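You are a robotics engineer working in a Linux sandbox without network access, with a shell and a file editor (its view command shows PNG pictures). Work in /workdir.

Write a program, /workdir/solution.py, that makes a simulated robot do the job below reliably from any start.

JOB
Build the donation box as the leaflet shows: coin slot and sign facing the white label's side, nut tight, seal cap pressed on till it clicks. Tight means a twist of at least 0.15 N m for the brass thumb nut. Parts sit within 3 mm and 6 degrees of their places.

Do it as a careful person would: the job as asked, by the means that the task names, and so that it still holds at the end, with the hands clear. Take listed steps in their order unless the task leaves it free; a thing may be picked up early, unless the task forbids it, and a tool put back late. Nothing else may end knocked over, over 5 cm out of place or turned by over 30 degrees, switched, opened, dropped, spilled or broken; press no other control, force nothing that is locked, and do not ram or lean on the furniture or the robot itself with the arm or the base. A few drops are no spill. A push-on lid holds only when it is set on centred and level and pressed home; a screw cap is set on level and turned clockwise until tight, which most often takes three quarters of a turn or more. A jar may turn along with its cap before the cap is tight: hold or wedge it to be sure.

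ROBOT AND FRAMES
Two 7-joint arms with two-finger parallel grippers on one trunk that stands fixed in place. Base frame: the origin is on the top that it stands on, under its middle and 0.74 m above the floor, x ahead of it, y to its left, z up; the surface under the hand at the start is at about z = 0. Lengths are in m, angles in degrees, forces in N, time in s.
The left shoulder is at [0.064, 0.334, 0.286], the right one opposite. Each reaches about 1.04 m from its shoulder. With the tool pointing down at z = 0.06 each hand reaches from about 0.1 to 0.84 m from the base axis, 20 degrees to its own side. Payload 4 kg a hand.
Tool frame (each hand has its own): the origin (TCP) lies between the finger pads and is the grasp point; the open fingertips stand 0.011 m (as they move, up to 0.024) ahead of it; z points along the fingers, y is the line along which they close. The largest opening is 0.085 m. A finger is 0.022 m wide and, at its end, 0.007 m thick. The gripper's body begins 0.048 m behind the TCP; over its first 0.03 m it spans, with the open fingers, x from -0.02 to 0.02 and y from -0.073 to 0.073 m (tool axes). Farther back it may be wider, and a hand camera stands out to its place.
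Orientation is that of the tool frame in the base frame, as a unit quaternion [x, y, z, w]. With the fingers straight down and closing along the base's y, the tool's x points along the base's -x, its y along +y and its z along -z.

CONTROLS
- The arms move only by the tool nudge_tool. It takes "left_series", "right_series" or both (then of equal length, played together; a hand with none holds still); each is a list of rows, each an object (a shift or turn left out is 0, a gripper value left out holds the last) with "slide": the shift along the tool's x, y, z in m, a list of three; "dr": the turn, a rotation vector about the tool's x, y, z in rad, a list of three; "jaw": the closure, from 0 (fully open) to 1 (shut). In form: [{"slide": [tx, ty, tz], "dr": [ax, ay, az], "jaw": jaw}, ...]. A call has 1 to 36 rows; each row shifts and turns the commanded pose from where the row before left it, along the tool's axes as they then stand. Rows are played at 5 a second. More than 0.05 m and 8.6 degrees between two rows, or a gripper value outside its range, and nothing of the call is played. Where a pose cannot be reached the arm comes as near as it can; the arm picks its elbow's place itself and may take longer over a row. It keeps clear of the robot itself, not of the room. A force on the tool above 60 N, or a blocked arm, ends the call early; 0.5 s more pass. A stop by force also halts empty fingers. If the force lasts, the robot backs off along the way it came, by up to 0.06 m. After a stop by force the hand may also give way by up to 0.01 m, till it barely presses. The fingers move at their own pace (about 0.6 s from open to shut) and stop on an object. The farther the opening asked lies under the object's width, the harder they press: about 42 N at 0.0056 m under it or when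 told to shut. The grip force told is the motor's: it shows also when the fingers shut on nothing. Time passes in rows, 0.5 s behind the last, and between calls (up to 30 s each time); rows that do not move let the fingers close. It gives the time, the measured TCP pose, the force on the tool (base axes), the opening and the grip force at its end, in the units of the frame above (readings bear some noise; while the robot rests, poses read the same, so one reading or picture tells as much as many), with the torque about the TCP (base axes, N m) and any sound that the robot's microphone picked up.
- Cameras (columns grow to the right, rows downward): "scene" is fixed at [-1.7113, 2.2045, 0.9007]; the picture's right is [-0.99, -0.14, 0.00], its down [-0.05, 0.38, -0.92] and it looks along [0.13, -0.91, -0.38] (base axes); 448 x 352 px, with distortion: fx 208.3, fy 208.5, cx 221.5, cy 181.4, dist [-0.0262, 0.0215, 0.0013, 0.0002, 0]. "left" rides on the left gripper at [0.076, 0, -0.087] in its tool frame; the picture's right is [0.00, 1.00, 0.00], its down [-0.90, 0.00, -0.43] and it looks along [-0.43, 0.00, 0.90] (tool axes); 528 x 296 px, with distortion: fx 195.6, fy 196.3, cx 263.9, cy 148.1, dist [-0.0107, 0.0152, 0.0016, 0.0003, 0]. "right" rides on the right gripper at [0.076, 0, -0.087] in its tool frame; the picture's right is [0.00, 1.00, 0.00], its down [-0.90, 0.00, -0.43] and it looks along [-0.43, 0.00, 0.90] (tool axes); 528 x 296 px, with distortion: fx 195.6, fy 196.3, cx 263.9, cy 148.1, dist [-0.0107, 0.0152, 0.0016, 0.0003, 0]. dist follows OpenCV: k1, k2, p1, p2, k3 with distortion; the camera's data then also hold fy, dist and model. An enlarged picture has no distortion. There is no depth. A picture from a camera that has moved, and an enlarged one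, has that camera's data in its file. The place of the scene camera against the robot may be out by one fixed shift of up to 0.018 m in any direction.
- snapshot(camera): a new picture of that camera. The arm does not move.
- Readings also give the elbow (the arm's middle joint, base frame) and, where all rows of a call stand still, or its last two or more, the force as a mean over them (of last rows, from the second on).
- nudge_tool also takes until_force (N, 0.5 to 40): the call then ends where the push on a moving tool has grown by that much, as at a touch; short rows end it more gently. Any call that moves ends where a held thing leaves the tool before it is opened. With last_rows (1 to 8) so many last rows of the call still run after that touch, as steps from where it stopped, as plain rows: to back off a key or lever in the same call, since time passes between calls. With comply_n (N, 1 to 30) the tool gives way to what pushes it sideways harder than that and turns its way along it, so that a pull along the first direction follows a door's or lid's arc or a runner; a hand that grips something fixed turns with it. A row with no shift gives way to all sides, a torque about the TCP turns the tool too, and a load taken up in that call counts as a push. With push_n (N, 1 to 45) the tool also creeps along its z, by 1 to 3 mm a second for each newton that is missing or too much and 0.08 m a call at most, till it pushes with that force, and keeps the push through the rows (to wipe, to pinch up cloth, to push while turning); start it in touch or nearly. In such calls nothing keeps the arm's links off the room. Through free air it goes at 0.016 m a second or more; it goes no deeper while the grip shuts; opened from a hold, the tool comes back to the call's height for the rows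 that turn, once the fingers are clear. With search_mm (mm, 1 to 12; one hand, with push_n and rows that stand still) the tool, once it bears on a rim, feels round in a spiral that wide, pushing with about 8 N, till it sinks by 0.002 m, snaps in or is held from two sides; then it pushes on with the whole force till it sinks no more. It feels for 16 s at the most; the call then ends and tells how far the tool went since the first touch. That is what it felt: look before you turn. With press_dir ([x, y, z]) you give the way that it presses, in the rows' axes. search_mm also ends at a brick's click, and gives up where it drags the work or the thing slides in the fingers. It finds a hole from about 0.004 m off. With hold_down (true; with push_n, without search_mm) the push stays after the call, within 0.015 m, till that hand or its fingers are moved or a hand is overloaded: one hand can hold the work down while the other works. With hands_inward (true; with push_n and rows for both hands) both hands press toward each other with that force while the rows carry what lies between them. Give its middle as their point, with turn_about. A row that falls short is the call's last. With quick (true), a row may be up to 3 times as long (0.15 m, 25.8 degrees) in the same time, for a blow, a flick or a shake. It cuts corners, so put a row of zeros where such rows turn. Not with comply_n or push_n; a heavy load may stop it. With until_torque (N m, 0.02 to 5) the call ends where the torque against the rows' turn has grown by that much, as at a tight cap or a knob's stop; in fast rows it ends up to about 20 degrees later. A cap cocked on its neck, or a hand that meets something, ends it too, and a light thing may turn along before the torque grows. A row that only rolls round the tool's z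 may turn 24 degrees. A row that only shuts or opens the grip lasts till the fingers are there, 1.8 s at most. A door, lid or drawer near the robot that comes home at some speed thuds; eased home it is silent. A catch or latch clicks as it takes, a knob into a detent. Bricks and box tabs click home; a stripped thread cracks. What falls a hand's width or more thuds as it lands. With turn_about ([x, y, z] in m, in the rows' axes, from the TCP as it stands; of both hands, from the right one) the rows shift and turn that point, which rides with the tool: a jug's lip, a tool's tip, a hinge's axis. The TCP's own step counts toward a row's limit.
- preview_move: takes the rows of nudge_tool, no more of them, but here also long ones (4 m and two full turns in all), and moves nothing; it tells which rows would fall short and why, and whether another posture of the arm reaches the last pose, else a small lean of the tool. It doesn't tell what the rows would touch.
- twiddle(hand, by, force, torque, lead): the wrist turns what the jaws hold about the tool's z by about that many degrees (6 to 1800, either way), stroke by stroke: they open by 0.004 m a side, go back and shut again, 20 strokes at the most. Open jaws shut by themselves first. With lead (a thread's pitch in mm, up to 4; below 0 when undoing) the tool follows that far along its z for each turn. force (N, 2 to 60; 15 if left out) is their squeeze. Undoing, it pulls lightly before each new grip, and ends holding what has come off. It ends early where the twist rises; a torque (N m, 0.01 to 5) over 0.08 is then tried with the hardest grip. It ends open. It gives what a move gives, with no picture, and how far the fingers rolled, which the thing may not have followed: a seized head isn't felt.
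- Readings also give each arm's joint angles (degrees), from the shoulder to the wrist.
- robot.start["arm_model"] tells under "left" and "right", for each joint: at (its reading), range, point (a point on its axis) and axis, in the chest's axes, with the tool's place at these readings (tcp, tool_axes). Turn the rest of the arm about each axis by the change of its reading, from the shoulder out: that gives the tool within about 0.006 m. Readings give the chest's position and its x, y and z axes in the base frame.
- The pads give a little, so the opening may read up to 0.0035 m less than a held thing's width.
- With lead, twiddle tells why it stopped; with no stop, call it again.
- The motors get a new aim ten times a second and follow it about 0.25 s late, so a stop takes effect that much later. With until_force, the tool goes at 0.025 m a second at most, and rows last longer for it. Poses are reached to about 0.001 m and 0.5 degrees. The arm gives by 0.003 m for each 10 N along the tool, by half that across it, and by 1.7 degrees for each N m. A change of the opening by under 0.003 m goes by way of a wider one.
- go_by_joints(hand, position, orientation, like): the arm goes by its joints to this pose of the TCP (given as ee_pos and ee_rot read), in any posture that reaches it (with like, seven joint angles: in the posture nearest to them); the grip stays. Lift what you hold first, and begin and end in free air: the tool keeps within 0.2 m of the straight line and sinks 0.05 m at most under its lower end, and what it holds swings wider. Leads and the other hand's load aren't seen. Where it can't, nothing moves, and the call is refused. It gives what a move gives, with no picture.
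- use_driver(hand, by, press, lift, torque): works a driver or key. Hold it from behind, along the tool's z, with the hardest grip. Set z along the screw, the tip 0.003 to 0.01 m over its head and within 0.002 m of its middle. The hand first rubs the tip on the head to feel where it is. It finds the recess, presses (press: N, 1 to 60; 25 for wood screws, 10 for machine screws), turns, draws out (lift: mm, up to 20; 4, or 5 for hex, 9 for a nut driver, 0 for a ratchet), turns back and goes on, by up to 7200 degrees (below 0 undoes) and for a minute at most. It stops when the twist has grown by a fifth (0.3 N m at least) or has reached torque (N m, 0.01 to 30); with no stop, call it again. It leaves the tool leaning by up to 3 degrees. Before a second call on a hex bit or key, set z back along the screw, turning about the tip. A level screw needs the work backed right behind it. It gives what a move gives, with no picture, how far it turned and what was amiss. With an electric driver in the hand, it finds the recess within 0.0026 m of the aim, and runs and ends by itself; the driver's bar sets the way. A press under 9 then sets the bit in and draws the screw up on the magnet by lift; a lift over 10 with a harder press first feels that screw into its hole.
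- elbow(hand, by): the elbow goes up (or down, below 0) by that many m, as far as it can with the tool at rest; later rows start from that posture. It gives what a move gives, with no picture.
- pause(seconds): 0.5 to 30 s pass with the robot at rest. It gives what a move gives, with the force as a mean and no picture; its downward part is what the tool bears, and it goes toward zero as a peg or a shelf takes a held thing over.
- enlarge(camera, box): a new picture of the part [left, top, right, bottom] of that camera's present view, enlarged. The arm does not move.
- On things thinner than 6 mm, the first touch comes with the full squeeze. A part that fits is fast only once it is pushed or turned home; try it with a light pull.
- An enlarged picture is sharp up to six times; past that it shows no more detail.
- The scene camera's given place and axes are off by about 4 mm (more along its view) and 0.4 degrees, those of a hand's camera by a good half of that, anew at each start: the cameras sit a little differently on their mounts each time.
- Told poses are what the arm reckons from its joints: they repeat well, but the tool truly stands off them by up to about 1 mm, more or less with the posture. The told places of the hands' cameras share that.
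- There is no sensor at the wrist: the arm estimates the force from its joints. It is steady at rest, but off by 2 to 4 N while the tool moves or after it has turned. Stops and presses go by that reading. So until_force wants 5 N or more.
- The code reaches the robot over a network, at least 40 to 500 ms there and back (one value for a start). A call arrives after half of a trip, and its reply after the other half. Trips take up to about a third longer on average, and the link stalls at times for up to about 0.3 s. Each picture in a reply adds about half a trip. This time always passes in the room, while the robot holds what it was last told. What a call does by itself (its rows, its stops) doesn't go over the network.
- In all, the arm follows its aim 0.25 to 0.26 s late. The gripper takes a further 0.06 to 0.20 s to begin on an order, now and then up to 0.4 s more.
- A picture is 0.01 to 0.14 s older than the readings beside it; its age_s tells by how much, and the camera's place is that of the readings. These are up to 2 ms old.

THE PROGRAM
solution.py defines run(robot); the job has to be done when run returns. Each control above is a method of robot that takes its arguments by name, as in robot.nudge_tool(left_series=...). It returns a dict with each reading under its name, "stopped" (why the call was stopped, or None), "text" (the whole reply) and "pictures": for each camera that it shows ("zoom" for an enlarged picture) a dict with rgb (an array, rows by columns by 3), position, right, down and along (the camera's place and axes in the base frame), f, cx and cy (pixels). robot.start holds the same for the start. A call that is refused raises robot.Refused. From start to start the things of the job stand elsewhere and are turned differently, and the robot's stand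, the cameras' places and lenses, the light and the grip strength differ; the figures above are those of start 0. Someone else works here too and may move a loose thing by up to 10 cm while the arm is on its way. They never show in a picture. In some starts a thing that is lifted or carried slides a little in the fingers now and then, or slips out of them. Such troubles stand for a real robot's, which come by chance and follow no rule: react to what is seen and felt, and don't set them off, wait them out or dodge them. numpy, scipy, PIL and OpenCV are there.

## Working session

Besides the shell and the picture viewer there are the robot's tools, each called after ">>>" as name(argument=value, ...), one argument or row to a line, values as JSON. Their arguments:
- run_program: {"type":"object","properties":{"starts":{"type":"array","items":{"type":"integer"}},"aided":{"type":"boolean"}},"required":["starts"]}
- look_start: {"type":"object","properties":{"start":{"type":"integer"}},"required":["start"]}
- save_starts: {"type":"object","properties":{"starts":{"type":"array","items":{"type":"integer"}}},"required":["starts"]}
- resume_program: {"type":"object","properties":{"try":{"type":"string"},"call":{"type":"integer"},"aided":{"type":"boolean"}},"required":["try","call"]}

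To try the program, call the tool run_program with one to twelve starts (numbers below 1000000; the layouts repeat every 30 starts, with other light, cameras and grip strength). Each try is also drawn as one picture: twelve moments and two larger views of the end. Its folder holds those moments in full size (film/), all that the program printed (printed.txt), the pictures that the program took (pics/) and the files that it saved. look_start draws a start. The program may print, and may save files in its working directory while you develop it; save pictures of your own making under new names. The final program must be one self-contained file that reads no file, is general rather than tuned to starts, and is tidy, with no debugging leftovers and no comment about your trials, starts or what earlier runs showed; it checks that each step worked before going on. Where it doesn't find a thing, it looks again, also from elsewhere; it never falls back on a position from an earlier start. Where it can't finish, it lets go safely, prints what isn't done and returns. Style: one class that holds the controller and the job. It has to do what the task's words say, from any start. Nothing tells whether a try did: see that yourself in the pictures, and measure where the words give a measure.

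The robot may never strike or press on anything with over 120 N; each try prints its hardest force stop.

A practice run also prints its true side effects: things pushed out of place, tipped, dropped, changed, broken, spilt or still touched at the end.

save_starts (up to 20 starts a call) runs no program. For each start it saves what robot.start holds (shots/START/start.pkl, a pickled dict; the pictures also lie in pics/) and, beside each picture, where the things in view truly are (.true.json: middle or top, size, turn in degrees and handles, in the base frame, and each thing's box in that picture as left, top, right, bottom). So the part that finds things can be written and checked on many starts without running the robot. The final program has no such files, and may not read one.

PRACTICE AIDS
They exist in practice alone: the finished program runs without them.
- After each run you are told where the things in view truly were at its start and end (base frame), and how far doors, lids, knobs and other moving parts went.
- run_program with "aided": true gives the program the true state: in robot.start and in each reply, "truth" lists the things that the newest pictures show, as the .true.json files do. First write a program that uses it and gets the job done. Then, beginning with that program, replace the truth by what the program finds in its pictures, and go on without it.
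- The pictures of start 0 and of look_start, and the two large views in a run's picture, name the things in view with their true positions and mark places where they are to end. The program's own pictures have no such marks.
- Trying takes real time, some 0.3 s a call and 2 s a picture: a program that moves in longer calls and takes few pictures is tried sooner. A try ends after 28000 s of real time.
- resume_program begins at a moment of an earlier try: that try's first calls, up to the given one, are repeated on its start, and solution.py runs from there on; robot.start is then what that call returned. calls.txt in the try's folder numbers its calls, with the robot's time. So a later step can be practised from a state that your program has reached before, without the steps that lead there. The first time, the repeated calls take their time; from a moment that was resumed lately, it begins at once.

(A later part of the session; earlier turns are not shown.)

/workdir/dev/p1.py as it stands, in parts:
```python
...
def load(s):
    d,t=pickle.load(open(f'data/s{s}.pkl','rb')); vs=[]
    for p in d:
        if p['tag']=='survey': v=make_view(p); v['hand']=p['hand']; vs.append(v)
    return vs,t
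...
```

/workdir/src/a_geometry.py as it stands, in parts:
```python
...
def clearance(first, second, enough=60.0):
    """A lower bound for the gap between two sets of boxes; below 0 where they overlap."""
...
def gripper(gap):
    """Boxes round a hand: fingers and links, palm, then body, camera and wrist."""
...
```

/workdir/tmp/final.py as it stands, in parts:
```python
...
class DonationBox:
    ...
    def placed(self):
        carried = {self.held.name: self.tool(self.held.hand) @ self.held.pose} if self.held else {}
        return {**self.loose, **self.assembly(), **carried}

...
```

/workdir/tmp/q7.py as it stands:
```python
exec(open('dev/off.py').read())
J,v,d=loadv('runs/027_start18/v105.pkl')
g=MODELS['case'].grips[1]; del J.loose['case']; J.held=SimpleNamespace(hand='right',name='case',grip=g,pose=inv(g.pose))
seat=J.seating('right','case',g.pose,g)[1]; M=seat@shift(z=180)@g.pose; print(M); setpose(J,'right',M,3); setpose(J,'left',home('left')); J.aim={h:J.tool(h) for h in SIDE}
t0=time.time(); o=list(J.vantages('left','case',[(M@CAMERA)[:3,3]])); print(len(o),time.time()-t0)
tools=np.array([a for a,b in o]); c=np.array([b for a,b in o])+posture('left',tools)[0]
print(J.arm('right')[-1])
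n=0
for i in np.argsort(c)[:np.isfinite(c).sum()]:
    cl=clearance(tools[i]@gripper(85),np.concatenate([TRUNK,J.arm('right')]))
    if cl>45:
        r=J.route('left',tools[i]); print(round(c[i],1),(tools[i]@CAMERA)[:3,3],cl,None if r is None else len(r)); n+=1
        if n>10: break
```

```bash
cd /workdir && cat >> tmp/q7.py <<'EOF'
print('finite',np.isfinite(c).sum())
print(J.loose['base'][:3,3], J.placed()['case'][:3,3])
for i in np.argsort(c)[:np.isfinite(c).sum()][:20]:
    print(round(c[i],1),(tools[i]@CAMERA)[:3,3],tools[i][:3,3],tools[i][:3,2],round(clearance(tools[i]@gripper(85),TRUNK)),round(clearance(tools[i]@gripper(85),J.arm('right'))))
EOF
python3 tmp/q7.py
```

```text
[[  0.88   0.     0.48 291.29]
 [  0.    -1.     0.   -52.75]
 [  0.48  -0.    -0.88 318.32]
 [  0.     0.     0.     1.  ]]
144 0.43717002868652344
[[  49.82  -43.17    4.75  100.36]
 [ 169.07   12.72   16.12 -193.03]
 [ -70.95    0.     41.74  648.36]
 [   0.      0.      0.      1.  ]]
finite 78
[297.52 -91.67   6.04] [301.47 -91.76 210.  ]
4.4 [401.54   7.21 410.  ] [346.03 -88.94 378.6 ] [-0.27 -0.47 -0.84] 60 -25
4.6 [423.78 -21.79 410.  ] [ 369.21 -116.32  372.64] [-0.25 -0.43 -0.87] 60 -19
4.6 [437.77 -55.55 410.  ] [ 385.27 -146.49  362.2 ] [-0.21 -0.36 -0.91] 60 9
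4.7 [ 203.55 -190.78  410.  ] [ 308.55 -190.78  362.2 ] [ 0.41  0.   -0.91] 60 -37
4.7 [372.54  29.45 410.  ] [316.77 -67.14 380.52] [-0.28 -0.48 -0.83] 60 -27
4.8 [ 181.3  -161.79  410.  ] [ 290.45 -161.79  372.64] [ 0.5   0.   -0.87] 60 -82
4.8 [423.78 -21.79 410.  ] [327.19 -77.56 380.52] [-0.48 -0.28 -0.83] 60 -14
4.8 [401.54   7.21 410.  ] [401.54 -97.8  362.2 ] [ 0.   -0.41 -0.91] 60 -5
4.8 [401.54   7.21 410.  ] [305.39 -48.3  378.6 ] [-0.47 -0.27 -0.84] 60 -18
4.8 [ 167.31 -128.02  410.  ] [ 278.32 -128.02  378.6 ] [ 0.54  0.   -0.84] 39 -107
4.9 [ 181.3  -161.79  410.  ] [ 277.89 -106.02  380.52] [ 0.48  0.28 -0.83] 60 -93
5.0 [ 203.55 -190.78  410.  ] [ 299.69 -135.28  378.6 ] [ 0.47  0.27 -0.84] 60 -61
5.0 [437.77 -55.55 410.  ] [ 341.63 -111.06  378.6 ] [-0.47 -0.27 -0.84] 60 -14
5.0 [372.54  29.45 410.  ] [372.54 -79.7  372.64] [ 0.   -0.5  -0.87] 60 -34
5.2 [ 167.31 -128.02  410.  ] [263.45 -72.52 378.6 ] [ 0.47  0.27 -0.84] 60 -113
5.2 [ 167.31 -128.02  410.  ] [ 258.25 -180.53  362.2 ] [ 0.36 -0.21 -0.91] 60 -83
5.2 [372.54  29.45 410.  ] [278.01 -25.12 372.64] [-0.43 -0.25 -0.87] 60 -29
5.5 [401.54   7.21 410.  ] [296.53   7.21 362.2 ] [-0.41 -0.   -0.91] 60 -25
5.6 [ 232.54 -213.03  410.  ] [ 327.07 -158.46  372.64] [ 0.43  0.25 -0.87] 60 -17
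5.7 [442.54 -91.79 410.  ] [ 348.01 -146.37  372.64] [-0.43 -0.25 -0.87] 60 -1
```

```bash
cd /workdir && cat >> tmp/q7.py <<'EOF'
print('---')
tg=J.placed()['case'][:3,3]
for i in range(len(tools)):
    e=(tools[i]@CAMERA)[:3,3]
    if e[1]>50: print(round(c[i],1),e,tools[i][:3,3],tools[i][:3,2],round(clearance(tools[i]@gripper(85),TRUNK)),round(clearance(tools[i]@gripper(85),J.arm('right'))))
EOF
python3 tmp/q7.py | sed -n '/---/,$p'
```

```text
---
7.4 [412.54  98.74 410.  ] [313.19  41.38 397.8 ] [-0.59 -0.34 -0.73] 60 25
5.8 [412.54  98.74 410.  ] [354.9  -1.1 405.6] [-0.36 -0.63 -0.69] 60 27
6.0 [412.54  98.74 410.  ] [412.54 -15.99 397.8 ] [ 0.   -0.68 -0.73] 60 25
6.8 [302.54 128.21 410.  ] [245.18  28.86 397.8 ] [-0.34 -0.59 -0.73] 60 3
6.3 [302.54 128.21 410.  ] [302.54  12.93 405.6 ] [ 0.   -0.73 -0.69] 60 -15
7.0 [302.54 128.21 410.  ] [359.9   28.86 397.8 ] [ 0.34 -0.59 -0.73] 60 16
7.0 [192.54  98.74 410.  ] [192.54 -15.99 397.8 ] [ 0.   -0.68 -0.73] 60 -19
inf [192.54  98.74 410.  ] [250.18  -1.1  405.6 ] [ 0.36 -0.63 -0.69] 60 -22
7.0 [192.54  98.74 410.  ] [291.89  41.38 397.8 ] [ 0.59 -0.34 -0.73] 60 -18
9.8 [458.1   63.77 410.  ] [358.34   6.17 403.75] [-0.62 -0.36 -0.7 ] 60 40
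5.8 [458.1   63.77 410.  ] [400.5  -35.99 403.75] [-0.36 -0.62 -0.7 ] 60 31
6.5 [359.48 120.71 410.  ] [301.88  20.95 403.75] [-0.36 -0.62 -0.7 ] 60 14
6.3 [359.48 120.71 410.  ] [359.48   5.51 403.75] [ 0.   -0.72 -0.7 ] 60 19
6.8 [245.6  120.71 410.  ] [245.6    5.51 403.75] [ 0.   -0.72 -0.7 ] 60 3
7.7 [245.6  120.71 410.  ] [303.2   20.95 403.75] [ 0.36 -0.62 -0.7 ] 60 -14
7.7 [146.98  63.77 410.  ] [204.58 -35.99 403.75] [ 0.36 -0.62 -0.7 ] 52 -23
6.8 [146.98  63.77 410.  ] [246.74   6.17 403.75] [ 0.62 -0.36 -0.7 ] 22 -34
```

```bash
cd /workdir && ls runs | tail -8; tail -45 solution.py | cut -c1-220; ls runs/028*; cat runs/028*/printed.txt | cut -c1-200 | head -70
```

```text
024_start3
025_start21
026_start18
026_start22
027_start13
027_start18
027_start22
028_start13
import numpy as np
def run(robot):
    h='left'; L=open('log.txt','w'); S={'r':robot.start}
    def rep(tag,r):
        S['r']=r
        print(tag,round(r['clock'],1),np.round(np.array(r[h+'_ee_pos'])*1000,1),'j7',r[h+'_joint angles'][6],'F',np.round(r[h+'_wrist_force'],0),'M',r[h+'_moment'],'gap',r[h+'_finger_gap'],r[h+'_grip_force'],(r['stopped'
    def nud(tag,rows,**k): return rep(tag,robot.nudge_tool(left_series=rows,**k))
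    def roll(tag,deg,step=23,lead=0,**k):
        n=int(abs(deg)//step)+1
        return nud(tag,[{'dr':[0,0,float(np.radians(deg/n))],'slide':[0,0,lead*deg/n/360000]}]*n,**k)
    def tell():
        for t in robot.snapshot(camera=h).get('truth',[]):
            if 'thumb' in t['name'] or 'box base' in t['name'] or 'slot' in t['name']: print('   ',t['name'],t['centre'],t['yaw'],t['tilt'],end='',file=L)
        print(file=L,flush=True)
    rep('start',robot.start); tell()
    for i in range(11):
        nud('open',[{'jaw':1-38/85}])
        roll('back',-140-S['r'][h+'_joint angles'][6])
        nud('shut',[{'jaw':1}])
        try: r=roll('turn',280,lead=1.25,until_torque=0.12)
        except robot.Refused as e: print(e,file=L); r=roll('turn',280,until_torque=0.12); nud('dn',[{'slide':[0,0,0.001]}])
        if i%3==0 or r['stopped']: tell()
        if r['stopped']: break
    for tq in (0.15,0.22,0.3,0.4):
        rep('pause',robot.pause(seconds=0.5))
        nud('open',[{'jaw':1-38/85}])
        roll('back',-40-S['r'][h+'_joint angles'][6]); roll('fwd',4)
        nud('shut',[{'jaw':1}])
        roll(f'slow{tq}',50,step=1.5,until_torque=tq); tell()
    rep('pause',robot.pause(seconds=0.5))
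    nud('open',[{'jaw':1-38/85}])
calls.txt
film
film.png
log.txt
pics
printed.txt
solution.py
```

```bash
cd /workdir && grep -n "twidd" runs/027*/log.txt runs/026*/log.txt runs/025*/log.txt | sed 's/ j \[[^]]*\]//' | cut -c1-330 | head -30; python3 - <<'EOF'
import glob,json
for s in range(0,30,3):
    f=glob.glob(f'shots/{s}/pics/*scene*.true.json')
    if not f: continue
    t=json.load(open(f[0]))
    t=t if isinstance(t,list) else t.get('things',t)
    print(s,[(o['name'][:8],o.get('foot_top_z')) for o in t if 'board' in o['name'] or 'box base' in o['name']])
EOF
```

```text
runs/027_start13/log.txt:195: 395.7 #170  . twidd l 0 {'by': 1800} [300.2, 60.3, 191.4] F [-2.0, 2.0, -1.0] fingers rolled: 910.0 strokes: 6
runs/027_start13/log.txt:196: 455.2 #171  . twidd l 0 {'by': 1800} [299.8, 60.1, 190.0] F [-3.0, 1.0, -2.0] fingers rolled: 720.0 strokes: 5
runs/027_start13/log.txt:197: 518.9 #172  . twidd l 0 {'by': 1800} [299.8, 61.3, 188.3] F [-2.0, 2.0, -1.0] fingers rolled: 720.0 strokes: 5
runs/027_start13/log.txt:198: 586.5 #173  . twidd l 0 {'by': 1440} [299.6, 59.8, 192.2] F [-2.0, 1.0, -3.0] fingers rolled: 720.0 strokes: 5
runs/027_start13/log.txt:199: 635.5 #174  . twidd l 0 {'by': 1800} [299.3, 58.5, 197.7] F [-1.0, 1.0, -1.0] fingers rolled: 360.0 strokes: 3 stopped: the grip shut on nothing
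runs/027_start13/log.txt:200: 700.5 #175  . twidd l 0 {'by': 1800} [299.1, 60.4, 201.4] F [-2.0, 1.0, -2.0] fingers rolled: 646.0 strokes: 8
runs/027_start13/log.txt:233: 824.1 #203  . twidd l 0 {'by': 1031} [299.8, 59.7, 190.2] F [-1.0, 3.0, -2.0] fingers rolled: 757.0 strokes: 6 stopped: the twist at the wrist rose to the torque asked for
runs/027_start13/log.txt:234: 897.2 #204  . twidd l 0 {'by': 1800} [300.1, 59.9, 197.7] F [-1.0, 3.0, -3.0] fingers rolled: 780.0 strokes: 5
runs/027_start13/log.txt:235: 969.2 #205  . twidd l 0 {'by': 1800} [299.8, 60.5, 201.7] F [-2.0, 3.0, -2.0] fingers rolled: 900.0 strokes: 6
runs/027_start13/log.txt:236:1039.8 #206  . twidd l 0 {'by': 1800} [299.9, 61.3, 206.1] F [-2.0, 2.0, -4.0] fingers rolled: 900.0 strokes: 6
runs/027_start13/log.txt:237:1121.1 #207  . twidd l 0 {'by': 1800} [299.8, 61.5, 205.8] F [-1.0, 3.0, -2.0] fingers rolled: 434.0 strokes: 7
runs/027_start13/log.txt:238:1142.7 #208  . twidd l 0 {'by': 1800} [299.4, 61.5, 205.9] F [-1.0, 2.0, -2.0] fingers rolled: 107.0 strokes: 3 stopped: it turns too hard, or the strokes slip, at about 0.12 N m
runs/027_start13/log.txt:272:1248.7 #237  . twidd l 0 {'by': 625} [300.1, 60.1, 189.1] F [-2.0, 2.0, -1.0] fingers rolled: 625.0 strokes: 4
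runs/027_start13/log.txt:273:1293.4 #238  . twidd l 0 {'by': 1664} [299.4, 61.1, 190.3] F [-1.0, 2.0, -0.0] fingers rolled: 255.0 strokes: 4 stopped: the twist at the wrist rose to the torque asked for
runs/027_start13/log.txt:274:1348.5 #239  . twidd l 0 {'by': 1800} [299.7, 60.4, 197.6] F [-0.0, -0.0, 0.0] fingers rolled: 480.0 strokes: 4 stopped: the grip shut on nothing
runs/027_start13/log.txt:275:1420.1 #240  . twidd l 0 {'by': 1800} [299.9, 61.9, 201.8] F [-2.0, 1.0, -2.0] fingers rolled: 900.0 strokes: 8
runs/027_start13/log.txt:276:1505.0 #241  . twidd l 0 {'by': 1800} [299.6, 61.5, 206.5] F [-2.0, 2.0, -1.0] fingers rolled: 892.0 strokes: 7
runs/027_start13/log.txt:277:1567.7 #242  . twidd l 0 {'by': 1800} [299.6, 62.0, 206.5] F [-2.0, 2.0, -2.0] fingers rolled: 316.0 strokes: 6
runs/027_start13/log.txt:310:1688.0 #270  . twidd l 0 {'by': 835} [299.8, 61.0, 189.6] F [-0.0, -1.0, -2.0] fingers rolled: 520.0 strokes: 8
runs/027_start13/log.txt:311:1754.3 #271  . twidd l 0 {'by': 1787} [299.4, 61.1, 191.9] F [-0.0, -0.0, -1.0] fingers rolled: 477.0 strokes: 8
runs/027_start13/log.txt:312:1822.9 #272  . twidd l 0 {'by': 1800} [301.0, 61.3, 197.5] F [1.0, -1.0, -1.0] fingers rolled: 442.0 strokes: 6 stopped: the grip shut on nothing
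runs/027_start13/log.txt:313:1887.5 #273  . twidd l 0 {'by': 1800} [299.9, 61.5, 201.7] F [-1.0, 0.0, -3.0] fingers rolled: 1000.0 strokes: 6
runs/027_start13/log.txt:314:1958.9 #274  . twidd l 0 {'by': 1800} [300.2, 61.7, 205.8] F [-1.0, -1.0, -3.0] fingers rolled: 900.0 strokes: 6
runs/027_start13/log.txt:315:2019.8 #275  . twidd l 0 {'by': 1800} [300.1, 61.5, 205.9] F [-0.0, -2.0, -2.0] fingers rolled: 298.0 strokes: 6
runs/027_start13/log.txt:349:2148.3 #304  . twidd l 0 {'by': 915} [299.3, 61.8, 189.6] F [0.0, 2.0, 1.0] fingers rolled: 699.0 strokes: 7
runs/027_start13/log.txt:350:2181.0 #305  . twidd l 0 {'by': 1800} [299.6, 62.2, 190.8] F [-0.0, 0.0, -1.0] fingers rolled: 185.0 strokes: 4 stopped: the twist at the wrist rose to the torque asked for
runs/027_start13/log.txt:351:2247.5 #306  . twidd l 0 {'by': 1800} [299.5, 61.1, 193.0] F [1.0, 1.0, 1.0] fingers rolled: 478.0 strokes: 8
runs/027_start13/log.txt:352:2289.9 #307  . twidd l 0 {'by': 1800} [299.4, 61.2, 197.5] F [2.0, 0.0, 1.0] fingers rolled: 350.0 strokes: 3 stopped: the grip shut on nothing
runs/027_start13/log.txt:353:2351.6 #308  . twidd l 0 {'by': 1800} [299.7, 62.5, 201.3] F [-3.0, 2.0, -1.0] fingers rolled: 900.0 strokes: 6
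runs/027_start13/log.txt:354:2422.7 #309  . twidd l 0 {'by': 1800} [299.2, 61.3, 204.9] F [-2.0, 2.0, -2.0] fingers rolled: 900.0 strokes: 6
0 [('donation', [0.0, 0.186]), ('grey wor', [0.0, 0.021])]
3 [('donation', [0.007, 0.185]), ('grey wor', [0.0, 0.021])]
6 [('donation', [0.007, 0.185]), ('grey wor', [0.0, 0.021])]
9 [('donation', [0.007, 0.185]), ('grey wor', [0.0, 0.021])]
12 [('donation', [0.0, 0.186]), ('grey wor', [0.0, 0.021])]
15 [('donation', [0.007, 0.185]), ('grey wor', [0.0, 0.021])]
18 [('donation', [0.007, 0.185]), ('grey wor', [0.0, 0.021])]
21 [('donation', [0.007, 0.185]), ('grey wor', [0.0, 0.021])]
24 [('donation', [0.0, 0.186]), ('grey wor', [0.0, 0.021])]
27 [('donation', [0.0, 0.186]), ('grey wor', [0.0, 0.021])]
```

```bash
cd /workdir && cat runs/028*/log.txt | cut -c1-200 | head -100; cat runs/028*/printed.txt | tail -5; ls data; ls data/* | head -30
```

```text
start 333.0 [300.   59.7 193.8] j7 24.9 F [-3.  0.  1.] M [-0.07, -0.13, 0.3] gap 0.0264 21.7  
    donation box base [0.3, 0.06, 0.096] -90.0 0    coin slot lid [0.3, 0.06, 0.147] -89.0 0    brass thumb nut [0.3, 0.06, 0.167] 163.0 0
open 334.1 [301.5  59.2 193.4] j7 24.9 F [-0.  0.  0.] M [-0.04, -0.34, 0.21] gap 0.0376 0.0  
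back 336.8 [301.6  59.2 194.2] j7 -89.0 F [-0.  0. -1.] M [-0.11, -0.14, -0.01] gap 0.0376 0.1  
shut 337.8 [299.9  59.9 194. ] j7 -88.7 F [-3.  2.  0.] M [-0.16, -0.31, 0.29] gap 0.0269 21.6  
turn 342.1 [300.7  59.9 193.3] j7 101.6 F [-7.  3. -1.] M [-0.02, -0.22, -0.4] gap 0.0269 21.6  
    donation box base [0.3, 0.06, 0.096] -90.0 0    coin slot lid [0.3, 0.059, 0.147] -89.0 0    brass thumb nut [0.3, 0.06, 0.167] -117.0 0
open 344.0 [300.6  59.9 193.3] j7 101.7 F [-3.  0. -1.] M [-0.23, -0.33, -0.39] gap 0.0384 0.0  
back 347.9 [301.1  59.  192.8] j7 -35.2 F [-0. -1.  0.] M [0.03, 0.07, -0.17] gap 0.0384 0.0  
shut 349.1 [300.6  60.1 192.8] j7 -35.2 F [-2.  2.  1.] M [0.08, 0.09, -0.11] gap 0.0269 21.9  
turn 353.4 [301.1  60.4 192.4] j7 136.0 F [-7.  5.  1.] M [0.03, -0.22, -0.31] gap 0.0269 21.5  
open 355.2 [301.9  60.2 192.3] j7 136.4 F [-2.  1. -0.] M [-0.14, -0.34, -0.16] gap 0.0381 0.2  
back 359.5 [301.6  59.2 191.5] j7 -45.6 F [-0. -1.  1.] M [0.05, -0.04, -0.07] gap 0.0381 0.1  
shut 360.5 [300.5  60.1 192. ] j7 -45.8 F [-2.  1.  2.] M [0.17, 0.08, -0.08] gap 0.0264 22.0  
turn 361.5 [300.6  59.9 191.9] j7 -40.3 F [-0.  2.  1.] M [-0.2, 0.04, -0.09] gap 0.0264 22.0 stopped in row 2 (left hand): the torque grew by the amount  
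    donation box base [0.3, 0.06, 0.096] -90.0 0    coin slot lid [0.3, 0.059, 0.147] -90.0 0    brass thumb nut [0.3, 0.06, 0.165] -53.0 0
pause 362.7 [300.6  59.9 191.9] j7 -40.3 F [0. 2. 1.] M [-0.18, -0.05, -0.1] gap 0.0264 21.7  
open 363.9 [300.6  59.9 191.9] j7 -40.3 F [-0.  2.  1.] M [-0.13, 0.02, 0.2] gap 0.0376 0.1  
back 364.6 [300.6  59.9 191.8] j7 -40.3 F [-0.  1.  1.] M [-0.06, 0.08, 0.16] gap 0.0376 0.0  
fwd 365.4 [300.6  60.  191.6] j7 -37.0 F [-1.  1.  1.] M [-0.24, -0.08, 0.15] gap 0.0376 0.0  
shut 366.6 [300.5  59.9 191.7] j7 -37.0 F [-1.  1.  1.] M [-0.21, -0.01, 0.0] gap 0.0264 21.7  
slow0.15 367.5 [300.5  59.8 191.7] j7 -36.3 F [ 0.  0. -0.] M [0.14, -0.25, 0.0] gap 0.0264 21.8 stopped in row 2 (left hand): the torque grew by the amount  
    donation box base [0.3, 0.06, 0.096] -90.0 0    coin slot lid [0.3, 0.059, 0.147] -90.0 0    brass thumb nut [0.3, 0.06, 0.165] -54.0 0
pause 368.7 [300.5  59.8 191.7] j7 -36.3 F [ 0.  0. -0.] M [0.13, -0.23, -0.02] gap 0.0264 21.8  
open 369.7 [300.5  59.8 191.7] j7 -36.3 F [ 0.  0. -0.] M [0.15, -0.16, 0.04] gap 0.0381 0.0  
back 370.4 [300.7  59.9 191.8] j7 -39.4 F [ 1. -0. -0.] M [0.12, 0.13, 0.12] gap 0.0381 0.1  
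fwd 371.2 [300.4  59.6 191. ] j7 -36.4 F [ 0. -0. -1.] M [0.14, -0.05, 0.03] gap 0.0381 0.0  
shut 372.2 [300.5  59.6 191.1] j7 -36.4 F [ 1.  0. -0.] M [0.17, 0.14, 0.06] gap 0.0264 21.0  
slow0.22 381.6 [300.4  59.4 190.9] j7 5.6 F [ 1. -1.  0.] M [0.13, 0.13, 0.09] gap 0.0264 22.0  
    donation box base [0.3, 0.06, 0.096] -90.0 0    coin slot lid [0.3, 0.059, 0.147] -90.0 0    brass thumb nut [0.3, 0.06, 0.165] -105.0 0
pause 382.7 [300.4  59.4 190.9] j7 5.6 F [ 0. -1.  0.] M [0.19, 0.09, 0.09] gap 0.0264 21.5  
open 383.7 [300.4  59.4 190.9] j7 5.6 F [ 1. -1. -0.] M [0.15, 0.29, 0.16] gap 0.0381 0.1  
back 384.9 [300.4  59.8 191.7] j7 -15.7 F [ 0.  0. -0.] M [-0.1, 0.0, -0.15] gap 0.0381 0.0  
fwd 385.7 [300.5  59.5 191.4] j7 -12.9 F [ 1.  0. -1.] M [-0.21, 0.23, -0.04] gap 0.0381 0.1  
shut 386.7 [300.4  59.7 191.5] j7 -12.9 F [ 1.  1. -0.] M [-0.2, 0.26, 0.0] gap 0.0269 21.7  
slow0.3 395.2 [300.5  59.4 191.3] j7 25.7 F [-2.  2.  1.] M [-0.07, -0.23, -0.08] gap 0.0264 22.2  
    donation box base [0.3, 0.06, 0.096] -90.0 0    coin slot lid [0.3, 0.059, 0.147] -90.0 0    brass thumb nut [0.3, 0.06, 0.165] -154.0 0
pause 396.4 [300.5  59.4 191.3] j7 25.7 F [-2.  2.  1.] M [-0.06, -0.25, -0.1] gap 0.0264 21.5  
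open 397.4 [300.5  59.4 191.3] j7 25.7 F [-2.  1.  1.] M [-0.07, -0.26, -0.13] gap 0.0381 0.1  
back 398.8 [300.7  59.9 191.2] j7 -13.8 F [-0.  0. -0.] M [0.17, -0.11, -0.02] gap 0.0381 0.1  
fwd 399.6 [300.   59.8 191.1] j7 -10.1 F [-1.  0.  1.] M [0.1, -0.11, -0.09] gap 0.0381 0.0  
shut 400.7 [300.3  59.8 191.4] j7 -10.2 F [-1. -0.  0.] M [0.12, 0.03, 0.01] gap 0.0269 21.5  
slow0.4 408.1 [300.3  59.5 191.2] j7 29.6 F [-1.  0.  0.] M [-0.1, -0.07, -0.03] gap 0.0269 21.6  
    donation box base [0.3, 0.06, 0.096] -90.0 0    coin slot lid [0.3, 0.059, 0.147] -90.0 0    brass thumb nut [0.3, 0.06, 0.165] 157.0 0
pause 409.3 [300.3  59.5 191.2] j7 29.6 F [-1. -0.  0.] M [-0.01, -0.1, -0.05] gap 0.0269 21.5  
open 410.2 [300.3  59.5 191.2] j7 29.5 F [-0. -0. -0.] M [-0.02, -0.14, 0.11] gap 0.0381 0.1  
s0.pkl
s1.pkl
s10.pkl
s11.pkl
s12.pkl
s13.pkl
s14.pkl
s15.pkl
s16.pkl
s17.pkl
s18.pkl
s19.pkl
s2.pkl
s20.pkl
s21.pkl
s22.pkl
s23.pkl
s24.pkl
s25.pkl
s26.pkl
s27.pkl
s28.pkl
s29.pkl
s3.pkl
s4.pkl
s5.pkl
s6.pkl
s7.pkl
s8.pkl
s9.pkl
data/s0.pkl
data/s1.pkl
data/s10.pkl
data/s11.pkl
data/s12.pkl
data/s13.pkl
data/s14.pkl
data/s15.pkl
data/s16.pkl
data/s17.pkl
data/s18.pkl
data/s19.pkl
data/s2.pkl
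data/s20.pkl
data/s21.pkl
data/s22.pkl
data/s23.pkl
data/s24.pkl
data/s25.pkl
data/s26.pkl
data/s27.pkl
data/s28.pkl
data/s29.pkl
data/s3.pkl
data/s4.pkl
data/s5.pkl
data/s6.pkl
data/s7.pkl
data/s8.pkl
data/s9.pkl
```

```bash
cd /workdir && grep -n "insert\|height\|heard\|search_mm\|press_cap" runs/027_start13/log.txt | sed 's/ j \[[^]]*\]//' | cut -c1-200 | tail -42; grep -c . runs/027_start22/log.txt; grep -B6 "has left" runs/027_start22/log.txt runs/026_start22/log.txt | sed 's/ j \[[^]]*\]//; s/^runs.//' | cut -c1-210 | head -50
```

```text
67: 162.0 #72   > insert
78: 179.6 #81    height 24.7
86: 183.6 #86    height 2.0
120: 237.2 #112  > insert
132: 253.7 #122   height 0.7
163: 294.8 #145  > insert
173: 306.2 #153   height 1.5
458:3020.3 #396  > insert
469:3034.3 #406    . nudge l 4 {'until_force': 8} [300.3, 62.2, 206.1] F [-0.0, 1.0, -3.0] heard: snap stopped in row 4 (left hand): the force on the tool changed by as much as was asked; the commande
470:3034.3 #406   height 1.6
471:3034.3 #406  > press_cap
504:3081.0 #431  > insert
522:3096.9 #446   height 6.3
523:3114.1 #447   . nudge r 5 {'search_mm': 5} [333.8, 66.9, 247.7] F [-1.0, -3.0, 8.0] the right tool went since the first touch: [0.0018, 0.0054, -0.0032]
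525:3115.2 #448   height 2.6
369
027_start22/log.txt- 293.3 #140    . nudge l 5 {'until_force': 8} [203.1, -210.9, 35.5] F [2.0, 1.0, 3.0]
027_start22/log.txt- 295.0 #141    . jaw l 74.5
027_start22/log.txt- 296.3 #142   . nudge l 3  [202.9, -211.8, 55.6] F [-1.0, -2.0, -0.0]
027_start22/log.txt- 296.3 #142  > insert
027_start22/log.txt- 298.5 #144   . nudge l 21  [229.2, -167.7, 148.0] F [-0.0, -2.0, -0.0] stopped in row 7 (left hand): the held thing left the tool; the commanded pose is now the measured one
027_start22/log.txt- 299.9 #145   . jaw l 85.0
027_start22/log.txt: 299.9 #145   !! insert the lid has left the fingers
--
027_start22/log.txt- 383.3 #195    . nudge l 5 {'until_force': 8} [203.6, -208.9, 34.3] F [1.0, -2.0, -1.0]
027_start22/log.txt- 384.9 #196    . jaw l 74.5
027_start22/log.txt- 386.2 #197   . nudge l 3  [204.1, -209.0, 54.5] F [-0.0, -1.0, -2.0]
027_start22/log.txt- 386.2 #197  > insert
027_start22/log.txt- 387.3 #199   . nudge l 22  [204.0, -209.4, 56.4] F [0.0, -0.0, 1.0] stopped in row 2 (left hand): the held thing left the tool; the commanded pose is now the measured one
027_start22/log.txt- 388.9 #200   . jaw l 85.0
027_start22/log.txt: 388.9 #200   !! insert the lid has left the fingers
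--
027_start22/log.txt- 472.3 #247    . nudge l 5 {'until_force': 8} [203.9, -208.4, 34.6] F [3.0, 2.0, 2.0]
027_start22/log.txt- 473.9 #248    . jaw l 74.5
027_start22/log.txt- 475.1 #249   . nudge l 3  [204.3, -208.1, 54.4] F [3.0, 0.0, 0.0]
027_start22/log.txt- 475.1 #249  > insert
027_start22/log.txt- 478.3 #251   . nudge l 22  [251.4, -128.5, 201.0] F [3.0, 2.0, 4.0] stopped in row 11 (left hand): the held thing left the tool; the commanded pose is now the measured one
027_start22/log.txt- 479.8 #252   . jaw l 85.0
027_start22/log.txt: 479.8 #252   !! insert the lid has left the fingers
```

```bash
cd /workdir && grep -n "approach\|rate lid\|search lid" runs/027_start22/log.txt | sed 's/ j \[[^]]*\]//' | cut -c1-190 | tail -32; cat runs/027_start22/calls.txt | sed -n '139,146p' | cut -c1-250; ls runs/027_start22/v1[34]*
```

```text
25:  71.8 #44   search lid 12 72 e0.69 c0.97 m0.35 s9.0 =1.28 at[202.0, -214.0, 15.0] t5.1 ERR[-0.8, -1.2, -2.7] y-0.1 t-0.9 | 1.05(180) 1.05(179) 1.01(179) 0.94(178) 0.78(90) 11s
71: 163.3 #78    approach right True lean 30.0 grip [-12.0, -39.0, 108.0] [0.5, -0.0, -0.87]
142: 268.6 #130    search lid 2 72 e0.73 c0.98 m0.47 s2.0 =1.36 at[203.0, -214.0, 18.0] t6.2 ERR[0.1, -1.3, 0.2] y-0.3 t0.2 | 0.98(179) 0.97(180) 0.96(179) 0.95(179) 0.68(90) 2s
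148: 287.6 #135   approach left True lean 6.0 grip [0.0, 2.0, 30.0] [0.0, -0.0, -1.0]
150: 287.6 #136    rate lid e0.66 c0.98 m0.43 s1.0 =1.28 at[203.0, -211.0, 19.0] t6.2 ERR[0.1, 1.8, 0.6] y-0.3 t0.2
194: 347.1 #179   search lid 3 72 e0.71 c0.99 m0.47 s3.0 =1.35 at[204.0, -211.0, 16.0] t5.3 ERR[1.2, -1.5, -1.6] y0.1 t-0.7 | 1.02(180) 1.01(180) 1.01(180) 1.01(180) 0.77(180) 4s
200: 358.6 #185    search lid 2 72 e0.70 c0.99 m0.47 s2.0 =1.33 at[204.0, -211.0, 17.0] t6.2 ERR[0.8, -1.3, -1.2] y-0.1 t0.2 | 0.94(179) 0.93(176) 0.93(180) 0.93(174) 0.65(90) 2s
206: 377.7 #190   approach left True lean 6.0 grip [0.0, 2.0, 30.0] [0.0, -0.0, -1.0]
208: 377.7 #191    rate lid e0.64 c0.98 m0.43 s1.0 =1.26 at[204.0, -208.0, 17.0] t6.2 ERR[1.0, 1.6, -0.7] y-0.2 t0.2
251: 437.8 #233   search lid 3 72 e0.74 c0.99 m0.48 s3.0 =1.38 at[205.0, -211.0, 16.0] t4.9 ERR[1.0, -1.1, -1.7] y0.3 t-1.1 | 1.04(180) 1.04(180) 1.04(180) 1.03(180) 0.82(180) 3s
257: 450.8 #239    search lid 2 72 e0.73 c0.99 m0.47 s2.0 =1.36 at[204.0, -211.0, 18.0] t6.0 ERR[0.1, -1.1, -0.4] y0.2 t0.0 | 0.94(176) 0.94(180) 0.94(176) 0.94(175) 0.68(90) 2s
263: 468.5 #244   approach left True lean 6.0 grip [0.0, 2.0, 30.0] [0.0, -0.0, -1.0]
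265: 468.5 #245    rate lid e0.65 c0.98 m0.43 s1.0 =1.27 at[204.0, -208.0, 18.0] t6.0 ERR[0.5, 1.7, -0.3] y0.2 t0.0
307: 527.4 #286   search lid 3 72 e0.72 c1.00 m0.48 s3.0 =1.36 at[218.0, -188.0, 18.0] t7.0 ERR[1.0, -0.9, -1.2] y0.6 t-1.0 | 1.02(180) 1.02(180) 1.01(180) 1.01(180) 0.81(180) 2s
313: 537.1 #292    search lid 2 72 e0.70 c0.99 m0.47 s2.0 =1.33 at[217.0, -188.0, 18.0] t7.7 ERR[-0.4, -0.9, -1.2] y0.3 t-0.3 | 0.93(175) 0.92(176) 0.91(180) 0.91(176) 0.67(90) 2s
319: 556.3 #297   approach left True lean 8.0 grip [0.0, 2.0, 30.0] [0.0, -0.0, -1.0]
321: 556.3 #298    rate lid e0.65 c0.94 m0.43 s1.0 =1.25 at[217.0, -186.0, 19.0] t7.7 ERR[0.3, 1.3, 0.2] y0.4 t-0.3
333: 572.9 #309     rate lid e0.65 c0.99 m0.45 s1.8 =1.28 at[300.0, -41.0, 221.0] t0.6 ERR[-0.2, 1.4, -1.2] y-0.2 t-0.4
345: 583.5 #317   rate lid e0.67 c0.97 m0.46 s2.0 =1.29 at[300.0, -41.0, 147.0] t0.6 ERR[0.0, -0.2, 0.4] y0.1 t0.6
346: 583.5 #317   rate lid e0.67 c0.99 m0.46 s2.0 =1.31 at[300.0, -41.0, 148.0] t0.6 ERR[0.1, -0.3, 0.6] y0.0 t0.6
369: 640.3 #337    search lid 2 72 e0.50 c0.69 m0.00 s0.8 =0.84 at[266.0, -27.0, 57.0] t11.2 ERR[-33.6, 13.6, -90.3] y0.4 t11.2 | 0.79(174) 0.79(170) 0.76(177) 0.76(168) 0.74(175) 1s
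139 290.6 s nudge_tool
140 293.3 s nudge_tool
141 295.0 s nudge_tool
142 296.3 s nudge_tool
143 296.5 s preview_move
144 298.5 s nudge_tool
145 299.9 s nudge_tool
146 301.8 s nudge_tool
runs/027_start22/v130.pkl
runs/027_start22/v136.pkl
```

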